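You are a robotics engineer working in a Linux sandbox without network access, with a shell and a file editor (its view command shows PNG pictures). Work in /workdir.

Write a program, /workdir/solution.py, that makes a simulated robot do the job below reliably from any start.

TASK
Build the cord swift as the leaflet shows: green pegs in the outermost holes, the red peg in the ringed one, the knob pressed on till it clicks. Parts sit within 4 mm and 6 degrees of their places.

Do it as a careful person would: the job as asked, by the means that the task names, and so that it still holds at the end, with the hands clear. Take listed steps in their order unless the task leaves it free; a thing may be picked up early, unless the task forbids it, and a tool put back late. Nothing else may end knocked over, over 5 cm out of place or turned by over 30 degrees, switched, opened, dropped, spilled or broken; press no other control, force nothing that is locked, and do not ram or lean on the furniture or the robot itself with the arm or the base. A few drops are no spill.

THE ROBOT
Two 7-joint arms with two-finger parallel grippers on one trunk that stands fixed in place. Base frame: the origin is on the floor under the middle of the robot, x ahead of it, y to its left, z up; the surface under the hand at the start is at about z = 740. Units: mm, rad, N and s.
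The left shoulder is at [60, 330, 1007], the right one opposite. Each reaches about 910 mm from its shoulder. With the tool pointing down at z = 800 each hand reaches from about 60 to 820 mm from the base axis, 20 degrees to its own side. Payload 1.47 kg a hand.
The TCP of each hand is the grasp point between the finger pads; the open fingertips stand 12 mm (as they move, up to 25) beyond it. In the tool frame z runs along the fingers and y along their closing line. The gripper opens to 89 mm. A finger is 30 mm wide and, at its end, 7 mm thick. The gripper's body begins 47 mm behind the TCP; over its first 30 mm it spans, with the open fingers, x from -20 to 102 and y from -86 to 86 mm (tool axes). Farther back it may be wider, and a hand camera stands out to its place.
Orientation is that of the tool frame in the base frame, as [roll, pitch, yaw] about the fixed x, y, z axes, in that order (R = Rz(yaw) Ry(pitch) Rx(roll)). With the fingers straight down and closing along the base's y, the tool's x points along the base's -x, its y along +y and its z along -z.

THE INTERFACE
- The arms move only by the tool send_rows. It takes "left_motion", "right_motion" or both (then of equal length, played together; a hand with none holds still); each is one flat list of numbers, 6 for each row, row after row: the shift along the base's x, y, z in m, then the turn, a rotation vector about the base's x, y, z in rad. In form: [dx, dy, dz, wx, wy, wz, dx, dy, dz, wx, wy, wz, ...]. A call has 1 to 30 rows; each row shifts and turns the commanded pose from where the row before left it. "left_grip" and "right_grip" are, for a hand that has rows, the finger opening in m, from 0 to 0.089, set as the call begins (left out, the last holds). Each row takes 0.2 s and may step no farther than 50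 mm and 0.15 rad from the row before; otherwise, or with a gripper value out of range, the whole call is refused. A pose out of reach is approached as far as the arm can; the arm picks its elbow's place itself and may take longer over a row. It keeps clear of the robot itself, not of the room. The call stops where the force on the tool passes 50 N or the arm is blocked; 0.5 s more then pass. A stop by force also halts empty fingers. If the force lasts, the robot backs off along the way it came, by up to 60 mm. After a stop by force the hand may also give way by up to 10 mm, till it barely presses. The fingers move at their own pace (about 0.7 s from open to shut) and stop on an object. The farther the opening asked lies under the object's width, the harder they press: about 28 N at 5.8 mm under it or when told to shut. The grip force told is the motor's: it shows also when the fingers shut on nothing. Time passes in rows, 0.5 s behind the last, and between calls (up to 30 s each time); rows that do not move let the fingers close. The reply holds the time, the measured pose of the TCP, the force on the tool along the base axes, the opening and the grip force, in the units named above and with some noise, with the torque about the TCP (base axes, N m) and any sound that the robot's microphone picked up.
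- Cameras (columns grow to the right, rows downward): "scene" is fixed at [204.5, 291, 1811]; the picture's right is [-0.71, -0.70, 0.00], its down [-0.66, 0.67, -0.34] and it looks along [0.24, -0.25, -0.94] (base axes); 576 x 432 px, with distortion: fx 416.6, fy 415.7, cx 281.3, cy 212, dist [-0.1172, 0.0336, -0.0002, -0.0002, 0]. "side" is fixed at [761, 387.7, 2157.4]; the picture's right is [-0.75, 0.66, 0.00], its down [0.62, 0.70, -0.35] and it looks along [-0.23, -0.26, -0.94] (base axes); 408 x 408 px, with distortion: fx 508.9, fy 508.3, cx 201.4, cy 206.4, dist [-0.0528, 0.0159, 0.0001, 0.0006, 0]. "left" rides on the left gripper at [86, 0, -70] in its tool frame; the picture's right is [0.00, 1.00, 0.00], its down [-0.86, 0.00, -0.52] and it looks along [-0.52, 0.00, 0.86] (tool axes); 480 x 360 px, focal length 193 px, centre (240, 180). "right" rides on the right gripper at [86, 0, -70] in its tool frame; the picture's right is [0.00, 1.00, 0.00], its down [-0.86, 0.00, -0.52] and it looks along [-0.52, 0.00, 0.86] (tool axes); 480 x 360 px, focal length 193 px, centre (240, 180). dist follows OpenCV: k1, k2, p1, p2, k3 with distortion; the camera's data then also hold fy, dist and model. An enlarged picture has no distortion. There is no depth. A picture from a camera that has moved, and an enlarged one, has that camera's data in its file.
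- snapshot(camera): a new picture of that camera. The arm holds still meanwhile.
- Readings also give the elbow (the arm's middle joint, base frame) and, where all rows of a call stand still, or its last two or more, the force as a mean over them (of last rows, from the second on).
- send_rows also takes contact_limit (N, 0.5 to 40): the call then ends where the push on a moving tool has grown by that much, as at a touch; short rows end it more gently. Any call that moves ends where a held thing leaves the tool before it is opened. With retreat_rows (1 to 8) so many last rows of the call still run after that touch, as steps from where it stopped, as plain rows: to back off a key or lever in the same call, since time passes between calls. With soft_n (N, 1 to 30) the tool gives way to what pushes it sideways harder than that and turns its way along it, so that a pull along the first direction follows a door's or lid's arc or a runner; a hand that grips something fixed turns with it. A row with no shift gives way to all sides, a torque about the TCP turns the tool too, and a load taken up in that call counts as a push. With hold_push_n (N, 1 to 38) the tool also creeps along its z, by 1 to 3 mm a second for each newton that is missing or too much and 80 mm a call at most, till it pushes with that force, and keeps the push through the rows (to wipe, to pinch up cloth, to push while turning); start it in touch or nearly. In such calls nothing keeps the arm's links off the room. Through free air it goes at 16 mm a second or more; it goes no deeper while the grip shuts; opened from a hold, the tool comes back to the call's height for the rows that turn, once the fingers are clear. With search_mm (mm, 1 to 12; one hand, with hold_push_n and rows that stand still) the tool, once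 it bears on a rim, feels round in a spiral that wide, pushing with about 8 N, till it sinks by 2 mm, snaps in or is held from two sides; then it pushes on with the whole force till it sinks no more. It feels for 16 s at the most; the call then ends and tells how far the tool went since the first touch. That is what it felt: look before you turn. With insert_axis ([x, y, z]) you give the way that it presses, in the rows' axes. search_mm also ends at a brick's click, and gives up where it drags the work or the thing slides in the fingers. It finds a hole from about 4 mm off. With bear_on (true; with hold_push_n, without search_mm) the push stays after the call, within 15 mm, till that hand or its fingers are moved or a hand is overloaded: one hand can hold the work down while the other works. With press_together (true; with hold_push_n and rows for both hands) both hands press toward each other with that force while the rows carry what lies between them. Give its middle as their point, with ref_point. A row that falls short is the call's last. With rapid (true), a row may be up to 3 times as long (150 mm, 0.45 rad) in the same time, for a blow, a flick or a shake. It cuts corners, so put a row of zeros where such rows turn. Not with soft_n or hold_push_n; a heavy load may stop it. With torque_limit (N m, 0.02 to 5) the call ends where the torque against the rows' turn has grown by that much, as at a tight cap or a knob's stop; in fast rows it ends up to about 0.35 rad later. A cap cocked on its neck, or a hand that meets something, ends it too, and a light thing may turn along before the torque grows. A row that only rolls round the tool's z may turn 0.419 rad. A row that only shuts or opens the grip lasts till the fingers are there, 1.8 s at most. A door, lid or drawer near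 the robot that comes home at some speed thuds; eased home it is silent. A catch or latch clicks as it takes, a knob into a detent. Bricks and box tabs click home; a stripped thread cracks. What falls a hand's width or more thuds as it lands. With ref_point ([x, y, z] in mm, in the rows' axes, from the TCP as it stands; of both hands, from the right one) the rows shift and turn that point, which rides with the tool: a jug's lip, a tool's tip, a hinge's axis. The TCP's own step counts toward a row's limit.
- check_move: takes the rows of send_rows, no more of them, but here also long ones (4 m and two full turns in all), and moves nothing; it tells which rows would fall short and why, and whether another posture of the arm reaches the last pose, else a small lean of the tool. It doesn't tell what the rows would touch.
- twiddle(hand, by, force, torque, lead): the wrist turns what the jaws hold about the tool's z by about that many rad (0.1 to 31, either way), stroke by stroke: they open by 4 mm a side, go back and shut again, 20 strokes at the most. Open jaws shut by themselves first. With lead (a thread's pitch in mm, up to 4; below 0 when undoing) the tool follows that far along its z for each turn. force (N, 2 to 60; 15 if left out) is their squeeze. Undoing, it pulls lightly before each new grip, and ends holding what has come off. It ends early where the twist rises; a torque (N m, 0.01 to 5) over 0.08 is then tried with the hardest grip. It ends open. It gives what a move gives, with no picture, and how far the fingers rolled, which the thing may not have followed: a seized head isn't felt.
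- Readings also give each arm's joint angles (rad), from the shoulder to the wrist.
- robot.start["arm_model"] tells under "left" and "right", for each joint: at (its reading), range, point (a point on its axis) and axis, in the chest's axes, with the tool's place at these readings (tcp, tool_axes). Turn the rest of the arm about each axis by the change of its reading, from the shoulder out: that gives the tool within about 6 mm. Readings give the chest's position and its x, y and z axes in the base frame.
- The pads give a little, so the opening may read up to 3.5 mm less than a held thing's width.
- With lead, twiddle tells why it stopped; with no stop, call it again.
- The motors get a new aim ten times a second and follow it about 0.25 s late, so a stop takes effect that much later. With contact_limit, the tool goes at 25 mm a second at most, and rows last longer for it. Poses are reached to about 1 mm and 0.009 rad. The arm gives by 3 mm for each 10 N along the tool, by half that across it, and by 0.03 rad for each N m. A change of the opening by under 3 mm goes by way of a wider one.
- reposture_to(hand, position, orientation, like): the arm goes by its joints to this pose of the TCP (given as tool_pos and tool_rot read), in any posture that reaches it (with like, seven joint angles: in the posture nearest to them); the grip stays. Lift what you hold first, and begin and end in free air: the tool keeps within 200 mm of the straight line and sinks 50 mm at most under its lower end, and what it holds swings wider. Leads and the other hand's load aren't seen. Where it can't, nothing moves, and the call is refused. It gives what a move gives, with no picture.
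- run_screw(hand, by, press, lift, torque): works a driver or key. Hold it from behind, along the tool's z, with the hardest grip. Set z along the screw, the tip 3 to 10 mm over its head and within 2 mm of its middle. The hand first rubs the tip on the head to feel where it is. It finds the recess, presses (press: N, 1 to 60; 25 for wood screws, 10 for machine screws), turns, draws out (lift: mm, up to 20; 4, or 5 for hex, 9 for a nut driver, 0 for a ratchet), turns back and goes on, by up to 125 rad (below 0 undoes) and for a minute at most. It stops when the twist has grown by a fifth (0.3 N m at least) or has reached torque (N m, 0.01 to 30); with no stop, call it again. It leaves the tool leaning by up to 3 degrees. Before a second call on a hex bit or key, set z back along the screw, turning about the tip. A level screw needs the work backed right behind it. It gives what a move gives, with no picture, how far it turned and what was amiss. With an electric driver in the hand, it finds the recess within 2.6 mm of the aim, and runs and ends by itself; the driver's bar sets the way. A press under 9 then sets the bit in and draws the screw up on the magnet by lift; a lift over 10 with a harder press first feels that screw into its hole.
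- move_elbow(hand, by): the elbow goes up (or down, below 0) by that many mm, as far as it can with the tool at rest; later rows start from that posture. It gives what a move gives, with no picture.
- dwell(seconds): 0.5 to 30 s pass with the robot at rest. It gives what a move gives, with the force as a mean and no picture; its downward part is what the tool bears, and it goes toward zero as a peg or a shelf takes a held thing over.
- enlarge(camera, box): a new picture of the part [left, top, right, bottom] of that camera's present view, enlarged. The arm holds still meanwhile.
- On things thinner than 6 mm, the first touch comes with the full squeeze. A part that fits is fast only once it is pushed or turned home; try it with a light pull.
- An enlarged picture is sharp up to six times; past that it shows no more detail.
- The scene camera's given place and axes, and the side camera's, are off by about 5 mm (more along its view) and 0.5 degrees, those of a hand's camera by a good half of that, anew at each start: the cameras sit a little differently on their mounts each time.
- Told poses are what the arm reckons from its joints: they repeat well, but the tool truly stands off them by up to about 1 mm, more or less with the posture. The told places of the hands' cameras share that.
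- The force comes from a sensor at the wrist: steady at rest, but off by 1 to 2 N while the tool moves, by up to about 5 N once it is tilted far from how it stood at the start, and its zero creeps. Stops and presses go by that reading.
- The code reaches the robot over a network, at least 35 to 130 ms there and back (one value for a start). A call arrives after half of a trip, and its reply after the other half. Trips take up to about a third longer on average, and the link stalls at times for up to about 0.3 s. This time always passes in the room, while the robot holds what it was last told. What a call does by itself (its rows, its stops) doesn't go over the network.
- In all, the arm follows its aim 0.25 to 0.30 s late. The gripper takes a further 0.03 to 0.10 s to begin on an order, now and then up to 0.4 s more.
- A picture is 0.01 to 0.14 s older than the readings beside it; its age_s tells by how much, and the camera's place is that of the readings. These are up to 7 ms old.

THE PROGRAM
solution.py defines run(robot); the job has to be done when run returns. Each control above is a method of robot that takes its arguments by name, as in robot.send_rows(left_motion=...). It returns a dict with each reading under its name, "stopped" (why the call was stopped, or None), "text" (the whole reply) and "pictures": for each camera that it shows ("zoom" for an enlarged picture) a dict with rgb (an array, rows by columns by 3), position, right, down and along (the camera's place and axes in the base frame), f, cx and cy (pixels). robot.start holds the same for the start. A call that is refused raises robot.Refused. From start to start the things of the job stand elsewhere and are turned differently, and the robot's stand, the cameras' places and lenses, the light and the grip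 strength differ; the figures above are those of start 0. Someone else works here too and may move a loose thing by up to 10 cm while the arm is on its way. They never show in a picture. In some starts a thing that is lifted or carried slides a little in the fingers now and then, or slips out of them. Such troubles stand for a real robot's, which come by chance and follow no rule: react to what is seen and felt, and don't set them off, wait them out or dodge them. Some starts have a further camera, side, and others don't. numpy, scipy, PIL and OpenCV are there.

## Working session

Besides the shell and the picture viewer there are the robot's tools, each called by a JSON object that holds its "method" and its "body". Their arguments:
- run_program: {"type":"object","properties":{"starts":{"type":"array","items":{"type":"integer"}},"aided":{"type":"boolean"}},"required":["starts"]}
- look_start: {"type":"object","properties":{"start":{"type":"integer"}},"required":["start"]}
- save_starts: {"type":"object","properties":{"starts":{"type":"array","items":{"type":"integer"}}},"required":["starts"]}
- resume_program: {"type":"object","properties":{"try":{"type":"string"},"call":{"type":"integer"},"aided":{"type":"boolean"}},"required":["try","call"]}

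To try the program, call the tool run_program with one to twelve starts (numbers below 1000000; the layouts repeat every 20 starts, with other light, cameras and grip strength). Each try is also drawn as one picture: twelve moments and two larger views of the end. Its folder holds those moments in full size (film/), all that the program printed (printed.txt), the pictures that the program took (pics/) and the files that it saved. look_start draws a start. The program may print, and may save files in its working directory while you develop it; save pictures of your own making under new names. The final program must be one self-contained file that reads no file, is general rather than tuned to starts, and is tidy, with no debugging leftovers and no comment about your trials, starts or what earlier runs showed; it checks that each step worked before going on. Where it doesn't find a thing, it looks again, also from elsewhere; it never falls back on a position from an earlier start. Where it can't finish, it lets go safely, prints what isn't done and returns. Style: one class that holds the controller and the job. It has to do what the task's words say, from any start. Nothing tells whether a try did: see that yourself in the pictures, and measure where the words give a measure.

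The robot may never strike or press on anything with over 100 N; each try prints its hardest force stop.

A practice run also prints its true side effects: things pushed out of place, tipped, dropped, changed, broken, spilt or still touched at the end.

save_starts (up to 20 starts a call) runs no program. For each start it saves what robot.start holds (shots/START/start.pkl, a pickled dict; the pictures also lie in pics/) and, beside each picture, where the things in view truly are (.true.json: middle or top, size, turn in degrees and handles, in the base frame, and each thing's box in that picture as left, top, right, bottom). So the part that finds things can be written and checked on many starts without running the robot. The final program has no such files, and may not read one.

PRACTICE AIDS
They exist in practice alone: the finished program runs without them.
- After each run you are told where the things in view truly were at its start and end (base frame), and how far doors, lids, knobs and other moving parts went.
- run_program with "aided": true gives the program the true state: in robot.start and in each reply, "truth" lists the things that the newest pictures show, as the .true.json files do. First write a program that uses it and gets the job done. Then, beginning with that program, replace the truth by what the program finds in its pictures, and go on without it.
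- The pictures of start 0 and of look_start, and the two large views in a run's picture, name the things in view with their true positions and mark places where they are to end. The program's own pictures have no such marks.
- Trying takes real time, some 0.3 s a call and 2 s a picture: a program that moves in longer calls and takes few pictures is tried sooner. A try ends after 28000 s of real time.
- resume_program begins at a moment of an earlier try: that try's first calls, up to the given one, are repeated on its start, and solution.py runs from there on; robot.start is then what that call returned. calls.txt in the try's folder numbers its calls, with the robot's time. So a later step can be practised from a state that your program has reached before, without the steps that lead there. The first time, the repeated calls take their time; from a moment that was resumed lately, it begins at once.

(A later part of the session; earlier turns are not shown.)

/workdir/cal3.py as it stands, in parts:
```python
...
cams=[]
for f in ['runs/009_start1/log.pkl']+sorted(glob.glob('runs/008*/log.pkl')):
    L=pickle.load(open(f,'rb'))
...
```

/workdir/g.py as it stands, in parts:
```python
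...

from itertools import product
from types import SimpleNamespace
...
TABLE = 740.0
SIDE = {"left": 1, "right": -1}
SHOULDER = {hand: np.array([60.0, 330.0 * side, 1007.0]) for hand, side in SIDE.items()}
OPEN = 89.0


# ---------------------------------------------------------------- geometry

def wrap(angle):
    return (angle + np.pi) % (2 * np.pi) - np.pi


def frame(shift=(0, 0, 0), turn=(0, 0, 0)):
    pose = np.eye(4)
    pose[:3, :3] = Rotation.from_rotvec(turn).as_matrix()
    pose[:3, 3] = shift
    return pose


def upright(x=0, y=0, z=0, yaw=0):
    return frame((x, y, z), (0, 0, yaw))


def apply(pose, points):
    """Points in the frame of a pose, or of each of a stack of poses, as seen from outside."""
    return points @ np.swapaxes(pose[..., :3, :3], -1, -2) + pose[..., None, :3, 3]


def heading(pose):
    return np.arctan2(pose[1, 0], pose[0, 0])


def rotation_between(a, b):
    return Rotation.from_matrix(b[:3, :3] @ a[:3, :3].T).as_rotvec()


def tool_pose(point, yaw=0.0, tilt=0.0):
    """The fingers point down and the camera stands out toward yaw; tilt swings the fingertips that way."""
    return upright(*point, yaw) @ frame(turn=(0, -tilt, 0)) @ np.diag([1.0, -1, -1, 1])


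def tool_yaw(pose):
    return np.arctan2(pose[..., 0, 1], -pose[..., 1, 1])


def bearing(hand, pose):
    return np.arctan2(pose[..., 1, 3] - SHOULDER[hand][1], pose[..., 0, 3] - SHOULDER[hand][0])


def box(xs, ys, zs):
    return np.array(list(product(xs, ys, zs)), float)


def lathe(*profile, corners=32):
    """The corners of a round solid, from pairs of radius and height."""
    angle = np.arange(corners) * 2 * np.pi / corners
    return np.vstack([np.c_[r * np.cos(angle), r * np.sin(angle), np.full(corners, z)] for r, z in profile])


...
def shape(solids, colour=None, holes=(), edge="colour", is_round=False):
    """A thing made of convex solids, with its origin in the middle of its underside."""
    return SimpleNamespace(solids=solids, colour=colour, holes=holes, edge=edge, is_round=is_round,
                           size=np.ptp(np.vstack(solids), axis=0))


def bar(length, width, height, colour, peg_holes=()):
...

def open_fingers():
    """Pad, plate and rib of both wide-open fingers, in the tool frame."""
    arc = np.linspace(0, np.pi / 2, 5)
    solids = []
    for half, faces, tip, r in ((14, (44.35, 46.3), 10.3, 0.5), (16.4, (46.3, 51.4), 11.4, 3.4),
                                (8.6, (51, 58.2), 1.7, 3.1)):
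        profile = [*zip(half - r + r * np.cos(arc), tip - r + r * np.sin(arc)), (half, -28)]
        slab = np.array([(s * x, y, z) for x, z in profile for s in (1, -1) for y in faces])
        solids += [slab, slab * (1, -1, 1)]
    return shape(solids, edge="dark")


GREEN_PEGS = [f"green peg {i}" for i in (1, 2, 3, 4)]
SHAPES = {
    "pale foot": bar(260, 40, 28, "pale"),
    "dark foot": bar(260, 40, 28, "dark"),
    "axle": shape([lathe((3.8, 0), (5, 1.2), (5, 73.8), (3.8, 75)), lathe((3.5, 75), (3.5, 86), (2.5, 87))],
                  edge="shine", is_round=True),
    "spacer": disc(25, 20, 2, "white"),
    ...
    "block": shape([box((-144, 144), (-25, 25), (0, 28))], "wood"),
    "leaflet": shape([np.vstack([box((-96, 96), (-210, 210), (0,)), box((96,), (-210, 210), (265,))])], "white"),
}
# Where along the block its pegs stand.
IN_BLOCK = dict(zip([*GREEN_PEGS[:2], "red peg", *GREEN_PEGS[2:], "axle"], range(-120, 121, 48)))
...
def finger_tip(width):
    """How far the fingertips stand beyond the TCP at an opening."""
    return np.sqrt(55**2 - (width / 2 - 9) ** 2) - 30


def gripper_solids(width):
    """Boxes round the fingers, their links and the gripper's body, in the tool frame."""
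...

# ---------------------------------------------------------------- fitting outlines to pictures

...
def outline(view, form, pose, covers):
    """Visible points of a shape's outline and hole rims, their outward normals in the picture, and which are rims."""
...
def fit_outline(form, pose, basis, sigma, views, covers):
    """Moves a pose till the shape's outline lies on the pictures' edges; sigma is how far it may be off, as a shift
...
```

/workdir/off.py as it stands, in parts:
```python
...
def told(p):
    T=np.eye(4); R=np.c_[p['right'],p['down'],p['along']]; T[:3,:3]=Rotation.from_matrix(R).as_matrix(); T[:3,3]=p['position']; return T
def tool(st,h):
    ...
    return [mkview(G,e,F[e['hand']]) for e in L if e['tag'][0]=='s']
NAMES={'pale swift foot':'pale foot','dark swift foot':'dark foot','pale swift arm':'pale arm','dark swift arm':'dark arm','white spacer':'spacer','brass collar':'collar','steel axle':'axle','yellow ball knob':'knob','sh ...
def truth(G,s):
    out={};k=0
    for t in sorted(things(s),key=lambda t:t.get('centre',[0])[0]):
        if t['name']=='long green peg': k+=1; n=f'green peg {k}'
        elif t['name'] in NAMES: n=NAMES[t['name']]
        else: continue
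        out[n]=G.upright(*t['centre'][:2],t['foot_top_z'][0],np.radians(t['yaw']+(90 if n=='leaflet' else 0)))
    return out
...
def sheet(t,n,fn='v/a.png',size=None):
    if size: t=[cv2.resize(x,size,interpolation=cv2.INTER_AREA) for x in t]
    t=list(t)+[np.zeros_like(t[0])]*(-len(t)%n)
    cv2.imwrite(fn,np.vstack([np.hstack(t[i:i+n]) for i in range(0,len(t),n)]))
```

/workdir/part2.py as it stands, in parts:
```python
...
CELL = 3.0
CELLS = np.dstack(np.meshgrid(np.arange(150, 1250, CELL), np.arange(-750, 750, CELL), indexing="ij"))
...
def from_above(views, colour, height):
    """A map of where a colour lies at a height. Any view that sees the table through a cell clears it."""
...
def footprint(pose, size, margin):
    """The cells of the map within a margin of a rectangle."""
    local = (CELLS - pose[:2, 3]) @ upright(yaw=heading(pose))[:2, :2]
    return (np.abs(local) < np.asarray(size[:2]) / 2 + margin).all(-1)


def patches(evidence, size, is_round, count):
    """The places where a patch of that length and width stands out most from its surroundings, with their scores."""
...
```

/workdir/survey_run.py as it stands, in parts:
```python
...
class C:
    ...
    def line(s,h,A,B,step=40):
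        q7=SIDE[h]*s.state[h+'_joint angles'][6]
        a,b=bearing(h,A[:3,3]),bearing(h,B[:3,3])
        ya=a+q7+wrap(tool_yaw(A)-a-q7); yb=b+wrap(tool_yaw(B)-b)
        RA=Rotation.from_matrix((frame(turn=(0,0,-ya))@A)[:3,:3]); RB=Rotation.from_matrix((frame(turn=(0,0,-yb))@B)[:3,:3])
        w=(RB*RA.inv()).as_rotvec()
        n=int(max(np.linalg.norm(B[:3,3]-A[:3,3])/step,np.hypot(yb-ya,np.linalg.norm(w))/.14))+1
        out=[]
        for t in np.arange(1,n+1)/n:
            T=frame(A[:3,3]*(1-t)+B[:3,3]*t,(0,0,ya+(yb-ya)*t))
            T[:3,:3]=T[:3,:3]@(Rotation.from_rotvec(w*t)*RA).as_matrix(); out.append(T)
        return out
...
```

```bash
cd /workdir && python - <<'EOF'
s=open('part1.py').read()
s=s.replace('''    """A thing made of convex solids, with its origin in the middle of its underside."""
    return SimpleNamespace(solids=solids, colour=colour, holes=holes, edge=edge, is_round=is_round,
                           size=np.ptp(np.vstack(solids), axis=0))
''','''    """A thing made of convex solids, with its origin in the middle of its underside."""
    corners = np.vstack(solids)
    return SimpleNamespace(solids=solids, colour=colour, holes=holes, edge=edge, is_round=is_round,
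                           size=np.ptp(corners, axis=0), faces=box_faces(corners), skin=box_skin(corners))
''')
s=s.replace('''def lathe(*profile''','''def box_faces(solid):
    """The planes of the box round a solid, each as its outward normal and offset."""
    return np.c_[np.vstack([np.eye(3), -np.eye(3)]), np.r_[-solid.max(0), solid.min(0)]]


def box_skin(solid, spacing=13):
    """Points all over the box round a solid."""
    low, high = solid.min(0), solid.max(0)
    points = box(*[np.linspace(a, b, int((b - a) // spacing) + 2) for a, b in zip(low, high)])
    return points[((points == low) | (points == high)).any(1)]


def lathe(*profile''')
s=s.replace('''def apply(pose''','''def raised(pose, by):
    return upright(z=by) @ pose


def apply(pose''')
s=s.replace('''def open_fingers():''','''def wedge(depth, width, height, colour):
    """A stand whose front slopes up and away."""
    sides = (-width / 2, width / 2)
    form = shape([np.vstack([box((-depth / 2, depth / 2), sides, (0,)), box((depth / 2,), sides, (height,))])], colour)
    form.faces[2] = np.array([-height, 0, depth, -height * depth / 2]) / np.hypot(height, depth)
    return form


def open_fingers():''')
s=s.replace('''shape([np.vstack([box((-96, 96), (-210, 210), (0,)), box((96,), (-210, 210), (265,))])], "white"),''','''wedge(193, 420, 265, "white"),''')
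s=s.replace('''# Where along the block''','''# The leaflet's steps: what a part goes on, its place there, how far it slides in, and how high over its underside
# the fingertips end when they hold it.
STEPS = {
    name: SimpleNamespace(support=support, place=place, lead=lead, fingers=fingers)
    for name, support, place, lead, fingers in (
        ("pale foot", "site", upright(), 0, 4),
        ("dark foot", "pale foot", upright(yaw=np.pi / 2), 28, 4),
        ("axle", "dark foot", upright(z=4), 24, 47),
        ("spacer", "dark foot", upright(z=28), 63, 3),
        ("pale arm", "dark foot", upright(z=48, yaw=-np.pi / 2), 43, 3),
        ("dark arm", "pale arm", upright(yaw=np.pi / 2), 43, 3),
        ("collar", "dark arm", upright(z=20), 23, 1.5),
        ("knob", "dark arm", upright(z=30), 13, 2),
        (GREEN_PEGS[0], "pale arm", upright(160, 0, -6), 26, 80),
        (GREEN_PEGS[1], "pale arm", upright(-160, 0, -6), 26, 80),
        (GREEN_PEGS[2], "dark arm", upright(160, 0, -6), 26, 80),
        (GREEN_PEGS[3], "dark arm", upright(-160, 0, -6), 26, 80),
        ("red peg", "dark arm", upright(80, 0, -6), 26, 33),
    )
}
# Where along the block''')
s=s.replace("from itertools import product","from functools import cache\nfrom itertools import product")
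s=s.replace("OPEN = 89.0\n","OPEN = 89.0\nSLACK = 13.0  # how much wider than a part the fingers open\nHOVER = 60.0  # how high over a grasp the hand looks\n")
open('part1.py','w').write(s)
EOF
cat > part3.py <<'EOF'


# ---------------------------------------------------------------- reach and clearance

def obstacle(faces, pose):
    """The planes round a thing in the base frame; it counts as solid down to the floor."""
    planes = faces @ inv(pose)
    return np.delete(planes, np.argmin(planes[:, 2]), axis=0)


def clearances(points, obstacles):
    """For each set of points, its least distance from each obstacle."""
    planes = np.float32(obstacles).transpose(1, 0, 2)
    points = np.float32(points)
    return np.maximum.reduce([points @ plane[:, :3].T + plane[:, 3] for plane in planes]).min(-2)


def crowding(points, obstacles):
    """For each set of points, a cost for coming near the obstacles; infinite where it may touch one."""
    gaps = clearances(points + (0, 0, 3), obstacles)
    return np.where(gaps < 4, np.inf, np.maximum(25 - gaps, 0) ** 2 / 150).sum(-1)


def strain(hand, poses, twist_limit=2.2):
    """How awkward tool poses are for an arm with its elbow up; infinite where it can't take them."""
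    def unit(v):
        return v / norm(v, axis=-1, keepdims=True)

    def dot(a, b):
        return (a * b).sum(-1, keepdims=True)

    axis = poses[..., :3, 2]
    flange = poses[..., :3, 3] - 247 * axis - SHOULDER[hand]
    forearm = outward = unit(flange * (1, 1, 0))
    for _ in range(3):
        offset = unit(forearm - dot(forearm, axis) * axis)
        wrist = flange - 76 * offset
        reach = norm(wrist, axis=-1, keepdims=True)
        corner = np.arccos(np.clip((reach**2 + 351**2 - 298**2) / (2 * 351 * reach), -1, 1))
        slope = np.arcsin(wrist[..., 2:] / reach) - corner - 0.22
        forearm = unit(wrist * (1, 1, 0)) * np.cos(slope) + np.sin(slope) * (0, 0, 1)
    bend = np.arccos(dot(forearm, axis))
    twist = np.abs(np.arctan2(dot(offset, poses[..., :3, 1]), dot(offset, poses[..., :3, 0])))
    cost = (np.maximum(reach - 590, 0) / 30) ** 2 + (np.maximum(0.7 - bend, 0) / 0.3) ** 2 + 0.25 * twist**2
    possible = (reach < 640) & (bend > 0.28) & (twist < twist_limit) & (dot(offset, outward) > 0.2)
    return np.where(possible, cost, np.inf)[..., 0]


@cache
def hand_skin(width):
    """Points all over the gripper, its camera and the wrist, in the tool frame."""
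    beside = [box((76, 106), (-14, 14), (-100, -68)), box((-58, -27), (-18, 18), (-122, -85))]
    wrist = box_skin(box((-45, 45), (-52, 52), (-260, -110)), 30)
    return np.vstack([*map(box_skin, gripper_solids(width) + beside), wrist])


@cache
def grasps(name):
    """Tool poses on a part, by kind of grasp and by turn that leaves the part looking the same; and the kinds' costs."""
    form = SHAPES[name]
    turns = np.arange(0, 2 * np.pi, np.pi / 12 if form.is_round else np.pi)
    offsets = [0] if form.is_round else [s * x for x in (0, 20, 44, 56, 70, 90, 110, 140) for s in (1, -1)
                                         if x < form.size[0] / 2 - 15][1:]
    poses, costs = [], []
    for offset, tilt in product(offsets, (0, 0.15, 0.3, 0.45, 0.6)):
        back = 20 * np.sin(tilt)
        edge = (offset, 0, STEPS[name].fingers + (15 - back) * np.sin(tilt))
        grasp = tool_pose(edge, 0, tilt) @ frame((back, 0, -finger_tip(form.size[1])))
        poses.append([upright(yaw=turn) @ grasp for turn in turns])
        costs.append(3 * tilt + (offset / 55) ** 2 + 0.4 * (offset > 0))
    return np.array(poses), np.array(costs)


def grasp_costs(name, pose, obstacles):
    """For each hand, what each of a part's grasps costs with the part at a pose."""
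    tools = pose @ grasps(name)[0]
    costs = np.array([np.maximum(strain(hand, tools), strain(hand, raised(tools, 1.5 * HOVER))) for hand in SIDE])
    usable = np.isfinite(costs).any(0)
    near = obstacles[clearances(pose[None, :3, 3] * (1, 1, 0), obstacles) < 330]
    if usable.any():
        costs[:, usable] += crowding(apply(tools[usable], hand_skin(SHAPES[name].size[1] + SLACK)), near)
    return costs


def best_grasp(name, taking, leaving):
    """From the grasps' costs at both ends, the best hand, grasp for taking and grasp for leaving, or None."""
    poses, costs = grasps(name)
    total = taking.min(2) + leaving.min(2) + costs
    i, kind = np.unravel_index(np.argmin(total), total.shape)
    if np.isfinite(total[i, kind]):
        return SimpleNamespace(hand=list(SIDE)[i], cost=total[i, kind], take=poses[kind, taking[i, kind].argmin()],
                               leave=poses[kind, leaving[i, kind].argmin()])
    return None


def line(hand, start, end, step=35.0, twist=0.0):
    """Tool poses along a straight line, turning the way round that keeps the wrist off its stops."""
    first = bearing(hand, start) + twist + wrap(tool_yaw(start) - bearing(hand, start) - twist)
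    last = bearing(hand, end) + wrap(tool_yaw(end) - bearing(hand, end))
    lean = upright(yaw=-first) @ start
    swing = rotation_between(lean, upright(yaw=-last) @ end)
    lean[:3, 3] = 0
    count = int(max(norm((end - start)[:3, 3]) / step, np.hypot(last - first, norm(swing)) / 0.12)) + 1
    return [upright(*(start + (end - start) * t)[:3, 3], first + (last - first) * t) @ frame(turn=swing * t) @ lean
            for t in np.arange(1, count + 1) / count]


def spots(table, spacing, turns):
    """Upright poses all over the table."""
    xs, ys = (np.arange(-size / 2 + 30, size / 2 - 30, spacing) for size in table.size)
    return table.pose @ np.array([upright(x, y, 0, yaw) for x, y, yaw in product(xs, ys, turns)])


def rim(name):
    """Points round a thing's plan, low enough that only distances to the sides count."""
    half = SHAPES[name].size / 2
    return box_skin(box((-half[0], half[0]), (-half[1], half[1]), (-500,)), 30)
EOF
cat > part4.py <<'EOF'


# ---------------------------------------------------------------- the controller and the job

class SwiftBuilder:
    """Finds the parts with the hand cameras, plans where to build, and puts the swift together step by step.
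    A step that goes wrong raises RuntimeError; the table is then surveyed again and the step tried anew."""

    def __init__(self, robot):
        self.robot = robot
        self.state = robot.start
        self.mount = {hand: np.eye(4) for hand in SIDE}
        self.table = None
        self.site = None
        self.pose = {}
        self.built = []
        self.held = None

    # ------------------------------------------------------------ moving

    def tool(self, hand):
        pose = frame(self.state[f"{hand}_tool_pos"])
        pose[:3, :3] = Rotation.from_euler("xyz", self.state[f"{hand}_tool_rot"]).as_matrix()
        return pose

    def width(self, hand):
        return self.state[f"{hand}_width"]

    def send(self, hand, path, grip=None, **options):
        """Plays tool poses from where the tool stands; tells whether it got to the last one."""
        if grip is not None:
            options[f"{hand}_grip"] = grip / 1000
        poses = [self.tool(hand), *path]
        rows = [np.r_[(b - a)[:3, 3] / 1000, rotation_between(a, b)] for a, b in zip(poses, path)]
        for first in range(0, len(rows), 30):
            chunk = rows[first:first + 30]
            self.state = self.robot.send_rows(**{f"{hand}_motion": np.ravel(chunk).tolist()}, **options)
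            if self.state["stopped"] or norm((self.tool(hand) - poses[first + len(chunk)])[:3, 3]) > 8:
                return False
        return True

    def move(self, hand, goal, step=35.0, grip=None):
        """Moves straight through free air."""
        for _ in range(3):
            twist = SIDE[hand] * self.state[f"{hand}_joint angles"][6]
            if self.send(hand, line(hand, self.tool(hand), goal, step, twist), grip):
                return
            if "force" in (self.state["stopped"] or "") or norm(self.state[f"{hand}_ft_force"]) > 15:
                break
        raise RuntimeError(f"the {hand} arm did not get where it was sent")

    def feel(self, hand, goal, limit, step=4.0):
        """Moves slowly till the tool meets a force; returns how far it stands over the goal."""
        self.send(hand, line(hand, self.tool(hand), goal, step), contact_limit=limit)
        return (self.tool(hand) - goal)[2, 3]

    def grip(self, hand, width):
        self.send(hand, [self.tool(hand)] * 4, width)

    def travel(self, hand, goal, grip=None):
        """Goes to a pose by the lowest way on which the hand and its load keep well clear of everything."""
        other, = set(SIDE) - {hand}
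        if self.tool(other)[2, 3] < 1000 or SIDE[other] * self.tool(other)[1, 3] < 280:
            self.park(other)
        start = self.tool(hand)
        points = hand_skin(round(max(self.width(hand), grip or 0)))
        if self.held:
            points = np.vstack([points, apply(self.held.pose, SHAPES[self.held.name].skin)])
        obstacles = self.obstacles(self.pose)
        routes = []
        for height in np.arange(min(start[2, 3], goal[2, 3]), 1100, 25):
            a, b = (raised(pose, max(height - pose[2, 3], 0)) for pose in (start, goal))
            hub = [frame((450, 150 * SIDE[hand], max(a[2, 3], b[2, 3])) - pose[:3, 3]) @ pose for pose in (a, b)]
            for stops in ([a, b], [a, *hub, b]):
                path = np.array([a] + [pose for ends in zip(stops, stops[1:]) for pose in line(hand, *ends, 25)])
                if np.isfinite(strain(hand, path, 2.8)).all():
                    routes.append((crowding(apply(path, points), obstacles).sum() + height / 100 + len(stops), stops))
        cost, stops = min(routes, key=lambda route: route[0], default=(np.inf, []))
        if not np.isfinite(cost):
            raise RuntimeError(f"there is no clear way for the {hand} hand")
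        for before, stop in zip([start, *stops], [*stops, goal]):
            if not np.allclose(before, stop):
                self.move(hand, stop, grip=None if before is start and stop is stops[0] else grip)

    def park(self, hand):
        """Takes a hand up in front of its shoulder, out of the other's way."""
        goal = tool_pose((430, 320 * SIDE[hand], 1080))
        self.move(hand, raised(self.tool(hand), max(900 - self.tool(hand)[2, 3], 0)))
        self.move(hand, goal, grip=40)

    def unfold(self, hand):
        """Brings an arm from its start to a posture with the camera outward and the elbow over the shoulder."""
        pose, side = self.tool(hand), SIDE[hand]
        if abs(pose[1, 3]) > 400:
            turn = bearing(hand, pose)
            self.move(hand, frame((-50 * np.cos(turn), -50 * np.sin(turn), 20)) @ pose)
            pose = upright(yaw=-turn) @ self.tool(hand)
            pose[:3, 3] = 370, 330 * side, self.tool(hand)[2, 3]
            self.move(hand, pose)
        self.move(hand, tool_pose((400, 290 * side, 1080)))
        self.move(hand, tool_pose((540, 300 * side, 1060)))
        self.state = self.robot.reposture_to(hand=hand, position=[580, 320 * side, 1060], orientation=[np.pi, 0, 0],
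                                             like=[0, 0.1, 0, 1.6, 0, 1.5, 0])

    # ------------------------------------------------------------ seeing

    def look(self, hand, part=None):
        """A view from a hand's camera, or from an enlarged part of it."""
        if part is None:
            picture = self.robot.snapshot(camera=hand)["pictures"][hand]
        else:
            picture = self.robot.enlarge(camera=hand, box=part)["pictures"]["zoom"]
        pose = frame(picture["position"])
        pose[:3, :3] = Rotation.from_matrix(np.c_[picture["right"], picture["down"], picture["along"]]).as_matrix()
        return SimpleNamespace(rgb=np.float32(picture["rgb"]), pose=pose @ self.mount[hand], focal=picture["f"],
                               centre=np.array([picture["cx"], picture["cy"]]) - 0.5, edges={}, colours=None,
                               covers=[(self.tool(hand), gripper_solids(self.width(hand)))])

    def calibrate(self, hand):
        """Finds how a camera really sits on its mount, from where it sees the open fingers."""
        for x, y, tilt in ((560, 300, 0.5), (600, 150, 0.5), (560, 100, 0.75)):
            self.move(hand, tool_pose((x, y * SIDE[hand], 1080), 0, tilt), grip=OPEN)
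            self.grip(hand, OPEN)
            views = [self.look(hand, part) for part in ([80, 190, 200, 280], [280, 190, 400, 280])]
            tool = seen = self.tool(hand)
            for view in views:
                view.covers = [(tool, [box((-20, 20), (36 * s, 64 * s), (-60, -20)) for s in (1, -1)])]
            basis = tool @ frame((86, 0, -70), (0, -0.8, 0)) @ frame((0, 0, 100))
            for sigma in ((4, 4, 6, 1e-4, 1e-4, 1e-4), (1, 1, 1, 0.005, 0.005, 0.005)):
                seen, share = fit_outline(open_fingers(), seen, basis, sigma, views, [])
            if share > 0.7:
                self.mount[hand] = self.mount[hand] @ inv(views[0].pose) @ tool @ inv(seen) @ views[0].pose
                return
        raise RuntimeError(f"the {hand} camera could not be calibrated")

    def covers(self, without=()):
        return [(pose, SHAPES[name].solids) for name, pose in self.pose.items()
                if name not in without and name != "leaflet"]

    def survey(self):
        """Looks over the whole table with both hands, and finds what lies there."""
        views = []
        for hand, side in SIDE.items():
            for x, y, tilt in ((430, 320, 0), (560, 300, 0.5), (540, 50, 0.25)):
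                self.move(hand, tool_pose((x, y * side, 1080), 0, tilt), grip=OPEN)
                views.append(self.look(hand))
            self.park(hand)
        self.find_all(views)

    def find_all(self, views):
        top = cv2.morphologyEx(np.uint8(from_above(views, "table", TABLE) > 0.5), cv2.MORPH_OPEN, np.ones((5, 5)))
        _, labels, stats, _ = cv2.connectedComponentsWithStats(top)
        middle, size, angle = cv2.minAreaRect(np.float32(CELLS[labels == 1 + np.argmax(stats[1:, 4])]))
        quarters = round(angle / 90)
        self.table = SimpleNamespace(pose=upright(*middle, TABLE, np.radians(angle - 90 * quarters)),
                                     size=np.roll(size, quarters))
        unclaimed = footprint(self.table.pose, self.table.size, 0)
        self.pose = {name: self.pose[name] for name in self.built}
        front, _ = patches(from_above(views, "white", TABLE + 4) * unclaimed, (420, 90), False, 1)[0]
        leaflet = front @ upright(yaw=-np.pi / 2 * np.sign(heading(front))) @ upright(50)
        self.pose["leaflet"] = fit_outline(SHAPES["leaflet"], leaflet, leaflet, (20, 5, 0.1, 1e-4, 1e-4, 0.03),
                                           views, [])[0]
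        for name in ("pale foot", "dark foot", "pale arm", "dark arm", "block", "spacer", "collar", "knob"):
            for known, pose in self.pose.items():
                unclaimed &= ~footprint(pose, SHAPES[known].size, 3)
            if name not in self.built:
                self.find(name, views, unclaimed)
        if "dark arm" in self.pose and "dark arm" not in self.built:
            self.turn_toward("dark arm", views, "red", 80, 20)
        if "block" in self.pose:
            self.turn_toward("block", views, "green", -120, 90)
            for name, x in IN_BLOCK.items():
                self.pose.setdefault(name, self.pose["block"] @ upright(x, 0, 8))

    def find(self, name, views, unclaimed):
        """Finds a thing by its colour and size, then by its outline."""
        form = SHAPES[name]
        evidence = from_above(views, form.colour, TABLE + form.size[2] / 2) * unclaimed
        fits = [fit_outline(form, pose, pose, (3, 3, 0.5, 1e-4, 1e-4, 0.02), views, self.covers())
                for pose, score in patches(evidence, form.size, form.is_round, 2) if score > 0.35]
        pose, share = max(fits, key=lambda fit: fit[1], default=(None, 0))
        if share > 0.45:
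            self.pose[name] = pose

    def turn_toward(self, name, views, colour, x, height):
        """Turns a thing's frame end for end if the colour shows at -x rather than at x."""
        evidence = from_above(views, colour, TABLE + height)
        ends = [self.pose[name] @ upright(yaw=yaw) for yaw in (0, np.pi)]
        self.pose[name] = max(ends, key=lambda pose: evidence[footprint(pose @ upright(x, 0), (0, 0), 12)].sum())

    # ------------------------------------------------------------ planning

    def obstacles(self, poses, without=None):
        """The things at these poses, the table's top, and walls along its far edge and its sides."""
        x, y = self.table.size / 2
        room = [box((-2000, 2000), (-2000, 2000), (-1, 0)), box((x + 20, 2000), (-2000, 2000), (0, 2000)),
                box((-2000, 2000), (y + 3, 2000), (0, 2000)), box((-2000, 2000), (-2000, -y - 3), (0, 2000))]
        return np.array([obstacle(box_faces(solid), self.table.pose) for solid in room]
                        + [obstacle(SHAPES[name].faces, pose) for name, pose in poses.items() if name != without])

    def goals(self, site):
        """Where every part is to be, going by the parts that are on already."""
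        goals = {"site": site}
        for name, step in STEPS.items():
            goals[name] = self.pose[name] if name in self.built else goals[step.support] @ step.place
        del goals["site"]
        return goals

    def choose_grasp(self, name, scene, goal):
        obstacles = self.obstacles(scene, without=name)
        return best_grasp(name, grasp_costs(name, scene[name], obstacles), grasp_costs(name, goal, obstacles))

    def elbow_room(self, name, poses, goals):
        """How far a loose part at these poses lies from all that is built before its turn."""
        earlier = list(STEPS)[:list(STEPS).index(name)]
        planes = [obstacle(SHAPES[part].faces, goals[part]) for part in earlier if not SHAPES[part].is_round]
        return clearances(apply(poses, rim(name)), planes).min(-1) if planes else np.full(poses.shape[:-2], np.inf)

    def on_table(self, points):
        """How far inside the table's edges each set of points stays."""
        return (self.table.size / 2 - np.abs(apply(inv(self.table.pose), points)[..., :2])).min((-1, -2))

    def loose(self):
        return [name for name in STEPS if name not in self.built and name not in IN_BLOCK and name in self.pose]

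    def choose_site(self):
        """The place to build at which the fewest parts are in the way and every step is in easy reach."""
        sites = np.vstack([[self.pose["pale foot"]], spots(self.table, 20, np.arange(0, np.pi, np.pi / 12))])
        local = self.goals(upright())
        holes = apply(sites, np.array([local[name][:3, 3] for name in GREEN_PEGS]))
        spans = {hand: norm((sites[:, :3, 3] - SHOULDER[hand])[:, :2], axis=-1) for hand in SIDE}
        peg_hand = min(SIDE, key=lambda hand: norm(self.pose["block"][:3, 3] - SHOULDER[hand]))
        farthest = norm((holes - SHOULDER[peg_hand])[..., :2], axis=-1).max(1)
        keep = (np.maximum(*spans.values()) < 760) & (farthest < 800)
        costs = (sum(np.maximum(span - 600, 0) ** 2 for span in spans.values()) + np.maximum(farthest - 680, 0) ** 2)
        costs = costs / 5000 + 1.5 * (np.arange(len(sites)) > 0)
        sites, costs = sites[keep], costs[keep]
        feet, arms = (apply(sites, np.vstack([apply(local[f"{colour} {kind}"], rim(f"{colour} {kind}"))
                                              for colour in ("pale", "dark")])) for kind in ("foot", "arm"))
        fixed = self.obstacles({name: self.pose[name] for name in ("leaflet", "block")})[1:]
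        gaps = [self.on_table(feet), clearances(arms, fixed).min(1)]
        costs += sum(np.where(gap < 20, np.inf, np.maximum(60 - gap, 0) ** 2 / 800) for gap in gaps)
        room = {name: self.elbow_room(name, inv(sites) @ self.pose[name], local) for name in self.loose()}
        for name, gap in room.items():
            costs += np.where(gap < ROOM, 4 if SHAPES[name].is_round else 6, np.maximum(50 - gap, 0) ** 2 / 500)
        best = (np.inf, None)
        for i in np.argsort(costs)[:25]:
            if costs[i] < best[0]:
                cost = costs[i] + self.rehearse(sites[i], [name for name, gap in room.items() if gap[i] < ROOM])
                best = min(best, (cost, sites[i]), key=lambda entry: entry[0])
        if best[1] is None:
            raise RuntimeError("there is no room to build")
        self.site = best[1]

    def rehearse(self, site, in_the_way):
        """What the grasps of all steps would cost at a site."""
        scene = {name: pose for name, pose in self.pose.items() if name not in in_the_way}
        total = 0.0
        for name, goal in self.goals(site).items():
            if name in scene and not np.allclose(scene[name], goal):
                grasp = self.choose_grasp(name, scene, goal)
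                total += 0.3 * grasp.cost if grasp else np.inf if name in IN_BLOCK else 8
            scene[name] = goal
        return total

    def free_spot(self, name):
        """A place near by where a part is out of the way, and from which it can be put on the swift."""
        form, goals = SHAPES[name], self.goals(self.site)
        turns = [0] if form.is_round else np.arange(0, np.pi, np.pi / 12)
        places = spots(self.table, 20, turns)
        points = apply(places, rim(name))
        others = clearances(points, self.obstacles(self.pose, without=name)[1:]).min(1)
        gap = np.minimum.reduce([others, self.elbow_room(name, places, goals) - 10, self.on_table(points) + 10])
        far = np.min([norm((places[:, :3, 3] - shoulder)[:, :2], axis=-1) for shoulder in SHOULDER.values()], axis=0)
        costs = (np.where(gap < 22, np.inf, np.maximum(60 - gap, 0) ** 2 / 300) + np.maximum(far - 620, 0) ** 2 / 3000
                 + norm((places - self.pose[name])[:, :3, 3], axis=-1) / 200)
        earlier = {part: goals[part] for part in list(STEPS)[:list(STEPS).index(name)]}
        for i in np.argsort(costs)[:min(np.isfinite(costs).sum(), 150)]:
            if self.choose_grasp(name, self.pose, places[i]) and self.choose_grasp(
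                    name, {**self.pose, **earlier, name: places[i]}, goals[name]):
                return places[i]
        raise RuntimeError(f"there is no free place for the {name}")
EOF
sed -i 's/^HOVER = .*/&\nROOM = 28.0  # how far a loose part has to lie from the swift/' part1.py
cat part1.py part2.py part3.py part4.py > g.py; cat > t4.py <<'EOF'
import g as G,time
from g import *; from off import *
for s in map(int,sys.argv[1:]):
    t0=time.time()
    st=pickle.load(open(f'shots/{s}/start.pkl','rb'))
    B=SwiftBuilder(SimpleNamespace(start=st)); B.find_all(survey(G,s)); TR=truth(G,s)
    print(s,round(time.time()-t0),'missing',[n for n in SHAPES if n not in B.pose],{n:round(float(e),1) for n in B.pose if n in TR and (e:=norm((B.pose[n]-TR[n])[:2,3]))>2.5})
    for n in TR: B.pose.setdefault(n,TR[n])
    pickle.dump((B.table,B.pose),open(f'v/scene{s}.pkl','wb'))
EOF
export OMP_NUM_THREADS=1; (python t4.py 0 1 2 3 4 5 6 7 8 9 > v/o1.txt 2>&1 &  python t4.py 10 11 12 13 14 15 16 17 18 19 > v/o2.txt 2>&1; wait); cat v/o1.txt v/o2.txt
python - <<'EOF'
# check strain model against logged joints
import g as G,inspect
from off import *
src=inspect.getsource(G.strain).replace("return np.where(possible, cost, np.inf)[..., 0]","return reach,bend,twist")
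d=dict(vars(G)); exec(src,d)
for e in pickle.load(open('runs/009_start1/log.pkl','rb'))[::5]:
    if e['hand']=='scene': continue
    q=e['state'][e['hand']+'_joint angles']; print(np.round(np.ravel(d['strain'](e['hand'],tool(e['state'],e['hand']))),2),q)
EOF
```

```text
0 6 missing ['collar'] {}
1 6 missing [] {}
2 6 missing [] {}
3 7 missing [] {'pale arm': 2.5, 'collar': 2.8}
4 8 missing [] {}
5 7 missing [] {}
6 6 missing [] {}
7 6 missing [] {}
8 6 missing ['pale arm'] {'pale foot': 391.3}
9 6 missing [] {}
10 7 missing [] {'leaflet': 2.6}
11 6 missing [] {'leaflet': 72.0}
12 7 missing [] {}
13 6 missing [] {'green peg 4': 2.7}
14 7 missing [] {}
15 7 missing [] {}
16 7 missing [] {'leaflet': 5.1, 'dark arm': 2.5, 'knob': 2.8, 'green peg 1': 3.1, 'green peg 2': 3.2}
17 6 missing [] {}
18 6 missing [] {}
19 7 missing [] {'leaflet': 2.9, 'knob': 3.1}
[477.29   0.81   2.  ] [0.042, 0.45, 0.169, 1.894, -0.101, 0.808, -1.932]
[475.67   0.8    1.  ] [0.515, 0.468, -0.351, 1.897, 0.218, 0.812, 0.852]
[4.9291e+02 1.0000e+00 1.0000e-02] [0.419, 0.332, -0.248, 1.822, 0.093, 0.997, -0.058]
[594.     1.07   0.  ] [0.855, 0.873, -0.363, 1.223, 0.309, 1.1, -0.154]
[606.72   1.25   1.6 ] [0.67, 0.766, -0.073, 1.126, 0.051, 1.251, -1.625]
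[331.27   0.37   0.52] [1.237, -0.129, -0.958, 2.461, -0.538, 0.415, 0.717]
```

```bash
cd /workdir && python - <<'EOF'
s=open('part4.py').read()
s=s.replace('''        front, _ = patches(from_above(views, "white", TABLE + 4) * unclaimed, (420, 90), False, 1)[0]
        leaflet = front @ upright(yaw=-np.pi / 2 * np.sign(heading(front))) @ upright(50)
        self.pose["leaflet"] = fit_outline(SHAPES["leaflet"], leaflet, leaflet, (20, 5, 0.1, 1e-4, 1e-4, 0.03),
                                           views, [])[0]
''','''        strip = from_above(views, "white", TABLE + 4) * np.roll(top, 15, axis=0) * unclaimed
        (front, score), = patches(strip, (420, 15 * CELL), False, 1)
        if score > 0.3:
            self.pose["leaflet"] = front @ upright(yaw=-np.pi / 2 * np.sign(heading(front))) @ upright(74)
''')
s=s.replace('''        fits = [fit_outline(form, pose, pose, (3, 3, 0.5, 1e-4, 1e-4, 0.02), views, self.covers())
                for pose, score in patches(evidence, form.size, form.is_round, 2) if score > 0.35]
        pose, share = max(fits, key=lambda fit: fit[1], default=(None, 0))
        if share > 0.45:
            self.pose[name] = pose
''','''        best = 0.1
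        for pose, score in patches(evidence, form.size, form.is_round, 2):
            if score > 0.3:
                pose, share = fit_outline(form, pose, pose, (3, 3, 0.5, 1e-4, 1e-4, 0.02), views, self.covers([name]))
                if score * share**2 > best:
                    best, self.pose[name] = score * share**2, pose
''')
s=s.replace('''        earlier = list(STEPS)[:list(STEPS).index(name)]
        planes = [obstacle(SHAPES[part].faces, goals[part]) for part in earlier if not SHAPES[part].is_round]
''','''        planes = [obstacle(SHAPES[part].faces, goal) for part, goal in before(name, goals).items()]
''')
s=s.replace('''        earlier = {part: goals[part] for part in list(STEPS)[:list(STEPS).index(name)]}
''','')
s=s.replace("{**self.pose, **earlier, name: places[i]}","{**self.pose, **before(name, goals), name: places[i]}")
s=s.replace('for name in ("leaflet", "block")})[1:]','for name in ("leaflet", "block") if name in self.pose})[1:]')
s=s.replace("(560, 300, 0.5), (540, 50, 0.25)","(560, 300, 0.6), (540, 50, 0.25)")
s=s.replace("""        for before, stop in zip([start, *stops], [*stops, goal]):
            if not np.allclose(before, stop):
                self.move(hand, stop, grip=None if before is start and stop is stops[0] else grip)
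""","""        if not np.allclose(start, stops[0]):
            self.move(hand, stops[0], 20)
        for last, stop in zip(stops, [*stops[1:], goal]):
            if not np.allclose(last, stop):
                self.move(hand, stop, grip=grip)
""")
s+='''
    # ------------------------------------------------------------ looking closely

    def refit(self, name, views, sigma):
        """Fits a part's pose anew; tells whether the part is there."""
        pose, share = fit_outline(SHAPES[name], self.pose[name], self.pose[name], sigma, views, self.covers([name]))
        if share > 0.45:
            self.pose[name] = pose
        return share > 0.45

    def track(self, support, views):
        """Fits the feet or the arms anew, as one cross and then the support alone; the rest moves along."""
        cross = [name for name in self.built if name.split()[-1] == support.split()[-1]]
        was = self.pose[support]
        local = {name: inv(was) @ self.pose[name] for name in cross}
        form = shape([apply(local[name], solid) for name in cross for solid in SHAPES[name].solids],
                     holes=[hole for name in cross for hole in apply(local[name], np.array(SHAPES[name].holes))])
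        pose, share = fit_outline(form, was, was, (4, 4, 1, 1e-4, 1e-4, 0.03), views, self.covers(cross))
        if share < 0.45:
            raise RuntimeError(f"the {support} is not where it was")
        for name in self.built:
            turns = name in cross or self.built.index(name) > self.built.index(support)
            self.pose[name] = (pose @ inv(was) if turns else frame((pose - was)[:3, 3])) @ self.pose[name]
        self.refit(support, views, (0.7, 0.7, 0.3, 1e-4, 1e-4, 0.008))

    def check_hold(self):
        hand, name = self.held.hand, self.held.name
        if abs(self.width(hand) - self.held.width) > 3.5:
            self.held = None
            raise RuntimeError(f"the {name} is not in the fingers")

    def look_at_load(self):
        """Finds how the held part sits in the fingers; returns the views, in which it now counts as a cover."""
        self.check_hold()
        hand, form = self.held.hand, SHAPES[self.held.name]
        views, tool = [self.look(hand)], self.tool(hand)
        pose, share = fit_outline(form, tool @ self.held.pose, tool @ frame((0, 0, 12)),
                                  (2, 0.3, 2, 0.004, 0.03, 0.004), views, [])
        if share > 0.45:
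            self.held.pose = inv(tool) @ pose
        for view in views:
            view.covers.append((tool @ self.held.pose, form.solids))
        return views

    # ------------------------------------------------------------ handling

    def take(self, name, grasp):
        hand, form = grasp.hand, SHAPES[name]
        self.travel(hand, raised(self.pose[name] @ grasp.take, HOVER), form.size[1] + SLACK)
        lean = 0.012 if name in IN_BLOCK else 1e-4
        if not self.refit(name, [self.look(hand)], (3, 3, 0.7, lean, lean, 1e-4 if form.is_round else 0.02)):
            raise RuntimeError(f"the {name} is not where it was")
        part = self.pose[name]
        goal = part @ grasp.take
        goal[:3, :3] = (upright(yaw=heading(part)) @ grasp.take)[:3, :3]
        self.move(hand, raised(goal, 45))
        for height in (8, 0):
            if self.feel(hand, raised(goal, height), 5) > 3:
                raise RuntimeError(f"the fingers met something over the {name}")
        self.grip(hand, 0)
        self.held = SimpleNamespace(hand=hand, name=name, pose=inv(grasp.take), width=form.size[1])
        self.check_hold()
        del self.pose[name]
        self.move(hand, raised(self.tool(hand), HOVER), 10)
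        self.check_hold()

    def leave(self, name, grasp, spot=None):
        """Sets the held part down at a spot on the table, or else at its place on the swift."""
        hand, step = grasp.hand, STEPS[name]
        lead = step.lead if spot is None else 0

        def goal(height=0.0):
            place = self.goals(self.site)[name] if spot is None else spot
            return raised(place @ grasp.leave @ inv(grasp.take) @ inv(self.held.pose), height)

        for _ in range(3):
            self.travel(hand, goal(lead + 30))
            views = self.look_at_load()
            if spot is None:
                self.track(step.support, views)
            self.move(hand, goal(lead + 12))
            for height in (lead + 6, lead + 1.5):
                self.feel(hand, goal(height), 8)
            short = self.feel(hand, goal(-10), 8) - 10
            self.check_hold()
            if short < 2.5:
                break
            self.move(hand, raised(self.tool(hand), lead + 10 - short), 10)
        else:
            raise RuntimeError(f"the {name} does not go on")
        self.let_go()
        self.refit(name, [self.look(hand)], (1.5, 1.5, 1.5, 1e-4, 1e-4, 1e-4 if SHAPES[name].is_round else 0.015))

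    def let_go(self):
        hand, name = self.held.hand, self.held.name
        pose = self.tool(hand) @ self.held.pose
        self.pose[name] = upright(*pose[:3, 3], heading(pose))
        self.grip(hand, SHAPES[name].size[1] + SLACK)
        self.held = None
        self.move(hand, raised(self.tool(hand), HOVER), 12)

    def shift(self, name, spot):
        grasp = self.choose_grasp(name, self.pose, spot)
        if grasp is None:
            raise RuntimeError(f"the {name} cannot be gripped")
        self.take(name, grasp)
        self.leave(name, grasp, spot)

    def advance(self):
        """Puts the next part on, or first moves a part that is in the way or lies where it can't be taken from."""
        name = next(name for name in STEPS if name not in self.built)
        if name not in self.pose:
            raise RuntimeError(f"the {name} was not found")
        if self.site is None:
            self.choose_site()
        goals = self.goals(self.site)
        standing = {part: goals[part] for part in [*self.built, name]}
        for part in self.loose():
            if part != name and self.elbow_room(part, self.pose[part], standing) < ROOM - 6:
                self.shift(part, self.free_spot(part))
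                return
        if name == "pale foot":
            if not np.allclose(self.pose[name], self.site):
                self.shift(name, self.site)
        elif grasp := self.choose_grasp(name, self.pose, goals[name]):
            self.take(name, grasp)
            self.leave(name, grasp)
        else:
            self.shift(name, self.free_spot(name))
            return
        self.built.append(name)

    def run(self):
        for hand in SIDE:
            self.unfold(hand)
            self.calibrate(hand)
            self.park(hand)
        self.survey()
        while len(self.built) < len(STEPS):
            self.advance()
        for hand in SIDE:
            self.park(hand)


def run(robot):
    SwiftBuilder(robot).run()
'''
open('part4.py','w').write(s)
s=open('part3.py').read()
s+='''

def before(name, poses):
    """Those of the poses whose parts go on before this one."""
    earlier = list(STEPS)[:list(STEPS).index(name)]
    return {part: pose for part, pose in poses.items() if part in earlier}
'''
open('part3.py','w').write(s)
EOF
cat part1.py part2.py part3.py part4.py > g.py; export OMP_NUM_THREADS=1; (python t4.py 0 1 2 3 4 5 6 7 8 9 > v/o1.txt 2>&1 &  python t4.py 10 11 12 13 14 15 16 17 18 19 > v/o2.txt 2>&1; wait); cat v/o1.txt v/o2.txt
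cat > t5.py <<'EOF'
# planner dry run
import g as G,time
from g import *; from off import *
COL={'pale':(120,190,230),'dark':(40,60,110),'white':(200,200,200),'green':(0,160,0),'red':(0,0,255),'yellow':(0,200,255),'wood':(100,150,180),None:(90,90,90)}
def P(p): return np.c_[200-p[:,1]*.3,330-p[:,0]*.3].round().astype('i4')
def show(im,poses,fill=True):
    for n,T in sorted(poses.items(),key=lambda t:t[1][2,3]):
        q=cv2.convexHull(P(apply(T,np.vstack(SHAPES[n].solids))))
        cv2.fillPoly(im,[q],COL[SHAPES[n].colour]) if fill else cv2.polylines(im,[q],True,(255,0,255) if fill is False else (255,0,0))
class Dry(SwiftBuilder):
    def tool(s,h): return s.T[h].copy()
    def width(s,h): return s.W[h]
    def move(s,h,goal,step=35,grip=None): s.T[h]=goal; s.W[h]=grip or s.W[h]; s.n+=1; s.top=max(s.top,goal[2,3] if s.held else 0)
    def feel(s,h,goal,*a): s.T[h]=goal; return 0
    def grip(s,h,w): s.W[h]=w or s.w
    def look(s,h): return None
    def refit(s,*a): return True
    def track(s,*a): pass
    def look_at_load(s): return []
    def take(s,n,g):
        s.w=SHAPES[n].size[1]; s.top=0; super().take(n,g); s.out+=f" {n[0]}{n.split()[-1][:2]}:{g.hand[0]}{g.cost:.0f}/t{np.arccos(-g.take[2,2]):.2f}".replace('0.','.').replace('/t.00','')
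    def let_go(s):
        s.T[s.held.hand]=raised(s.T[s.held.hand],10); super().let_go()
    def shift(s,n,spot):
        s.out+=' MOVE'; super().shift(n,spot)
        if n!='pale foot': show(s.im,{n:spot},0)
for s in map(int,sys.argv[1:]):
    t0=time.time()
    B=Dry.__new__(Dry); B.T={h:tool_pose((430,320*k,1080)) for h,k in SIDE.items()}; B.W={h:40 for h in SIDE}; B.n=0; B.out='';B.top=0
    SwiftBuilder.__init__(B,SimpleNamespace(start={})); B.table,B.pose=pickle.load(open(f'v/scene{s}.pkl','rb'))
    B.im=im=np.full((290,400,3),255,'u1'); x,y=B.table.size/2
    cv2.polylines(im,[cv2.convexHull(P(apply(B.table.pose,box((-x,x),(-y,y),(0,)))))],True,(0,0,0)); show(im,B.pose); cv2.putText(im,str(s),(5,20),0,.7,(0,0,0),2)
    try:
        B.choose_site(); t1=time.time()-t0
        for k in range(22):
            if len(B.built)<13: B.advance()
    except RuntimeError as e: B.out+=' FAIL '+str(e)
    if B.site is not None: show(im,B.goals(B.site),False)
    print(s,round(t1),round(time.time()-t0),B.out); cv2.imwrite(f'v/p{s}.png',im)
EOF
(python t5.py 0 1 2 3 4 5 6 7 8 9 > v/o1.txt 2>&1 &  python t5.py 10 11 12 13 14 15 16 17 18 19 > v/o2.txt 2>&1; wait); cat v/o1.txt v/o2.txt; python -c "
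from off import *
sheet([cv2.imread(f'v/p{s}.png') for s in range(20)],4)"
```

```text
0 6 missing ['knob'] {'collar': 131.0}
1 6 missing [] {}
2 6 missing [] {}
3 6 missing [] {'pale arm': 2.5, 'collar': 2.8}
4 6 missing [] {}
5 6 missing [] {}
6 6 missing [] {}
7 6 missing [] {}
8 6 missing [] {}
9 6 missing [] {}
10 6 missing [] {}
11 6 missing [] {'leaflet': 3.2}
12 6 missing [] {}
13 6 missing [] {'green peg 4': 2.7}
14 6 missing [] {}
15 6 missing [] {}
16 6 missing [] {'dark arm': 2.5, 'knob': 2.8, 'green peg 1': 3.1, 'green peg 2': 3.2}
17 6 missing [] {}
18 6 missing [] {}
19 6 missing [] {'leaflet': 4.4, 'knob': 3.1}
/workdir/t5.py:21: RuntimeWarning: invalid value encountered in arccos
  s.w=SHAPES[n].size[1]; s.top=0; super().take(n,g); s.out+=f" {n[0]}{n.split()[-1][:2]}:{g.hand[0]}{g.cost:.0f}/t{np.arccos(-g.take[2,2]):.2f}".replace('0.','.').replace('/t.00','')
0 8 11  MOVE pfo:l4 dfo:r5 aax:r1 ssp:r6 par:l4 dar:r4 FAIL there is no free place for the collar
1 6 9  MOVE kkn:l5/tnan MOVE pfo:r4/t.15 dfo:l6 aax:r1 ssp:l7/t.15 par:l4 dar:r5 cco:r11 kkn:l7/tnan g1:l2/t.45 g2:r0 g3:r5/t.60 g4:r0 rpe:r4/t.30
2 7 9  MOVE kkn:l5 MOVE pfo:l5 dfo:l7 aax:r1 ssp:l6 par:l5 dar:l8/t.15 cco:r8 kkn:l7 g1:l1/t.15 g2:r0 g3:r2/t.30 g4:r0 rpe:r3/t.15
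3 6 9  MOVE pfo:l4 MOVE ssp:r4 dfo:l5 aax:r2/t.15 ssp:r6 par:l4 dar:r7/t.15 cco:l12/t.45 kkn:r7 g1:l2/t.30 g2:r0 g3:r1/t.15 g4:r0 rpe:r3
4 7 11  MOVE dar:l5 MOVE pfo:l4 dfo:l6 aax:r1 ssp:r6 par:l4 dar:l5 cco:l9 kkn:r6 g1:r0 g2:r0 g3:r1/t.15 g4:r0 rpe:r2
5 7 9  MOVE pfo:r4 dfo:l5 aax:r1 ssp:l6 par:l5 dar:r5 cco:r8 kkn:l7 g1:r2/t.15 g2:r0 g3:r0 g4:r0 rpe:r3
6 7 6  FAIL there is no room to build
7 7 10  MOVE ssp:r5 MOVE pfo:r4 dfo:l5 aax:r2 ssp:r7 par:l5 dar:r4 cco:l9 kkn:r6 g1:r0 g2:r1 g3:r0 g4:r0 rpe:r2
8 8 10  MOVE pfo:r4 dfo:l5 aax:r1 ssp:l6 par:l5 dar:r12/t.15 cco:l8 kkn:r11/t.45 g1:l3/t.45 g2:r0 g3:r1/t.15 g4:r0 rpe:r3
9 7 10  MOVE pfo:r3 MOVE cco:l5 dfo:l5 aax:r1 ssp:l6 par:l4 dar:r4 cco:l8 kkn:r6 g1:r1/t.15 g2:r0 g3:r0 g4:r0 rpe:r2
10 8 10  MOVE pfo:r4 dfo:l6 aax:r1 ssp:r6 par:l5 dar:r5 cco:l8 kkn:r9 g1:l0 g2:r0 g3:r0 g4:r0 rpe:l2
11 5 7  MOVE ssp:r4 MOVE cco:l6 MOVE pfo:l4 dfo:l5 aax:r1 ssp:r7 par:l5 dar:r6 cco:l9 kkn:r8/t.15 g1:l3/t.45 g2:r0 g3:r0 g4:r0 rpe:r3
12 6 8  MOVE cco:l5 MOVE pfo:r4 dfo:l5 aax:r4/t.30 ssp:r6 par:l4 dar:l4 cco:l8 kkn:l8/t.30 g1:l2/t.45 g2:r0 g3:r1/t.15 g4:r1/t.15 rpe:r3
13 7 9  MOVE kkn:l5 MOVE pfo:l6 dfo:r6 aax:r4/t.30 ssp:l6 par:l5 dar:l4 cco:l8 kkn:l7 g1:r3/t.30 g2:r0 g3:r0 g4:r1/t.15 rpe:r2
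14 7 9  MOVE ssp:l4 MOVE pfo:r4 dfo:l5 aax:r2 ssp:l6 par:l5 dar:l4 cco:l8 kkn:r8 g1:l2/t.30 g2:r0 g3:r0 g4:r0 rpe:r2
15 7 9  MOVE kkn:l5 MOVE pfo:r4 dfo:r6 aax:r1 ssp:l6 par:l5 dar:l6 cco:r8 kkn:l7 g1:l3/t.30 g2:r0 g3:r0 g4:r0 rpe:r3
16 6 9  MOVE pfo:r4 dfo:r5 aax:r2/t.15 ssp:l6 par:l4 MOVE cco:r5 dar:r6 cco:r9 kkn:r8 g1:r0 g2:r1/t.15 g3:r1/t.15 g4:r0 rpe:r2
17 7 9  MOVE pfo:l4 dfo:l12/t.60 aax:r7/t.30 ssp:r6 par:l4 dar:r4 cco:r9 kkn:r7 g1:r4/t.45 g2:r0 g3:r2/t.30 g4:r1/t.30 rpe:r3/t.15
18 8 9  MOVE FAIL there is no clear way for the right hand
19 7 11  MOVE dfo:r9/t.30 MOVE pfo:r4 dfo:r6 aax:r1 ssp:r6 par:l5 dar:l4 cco:r8 kkn:r6 g1:r0 g2:l2/t.30 g3:r2/t.15 g4:r0 rpe:r2
```

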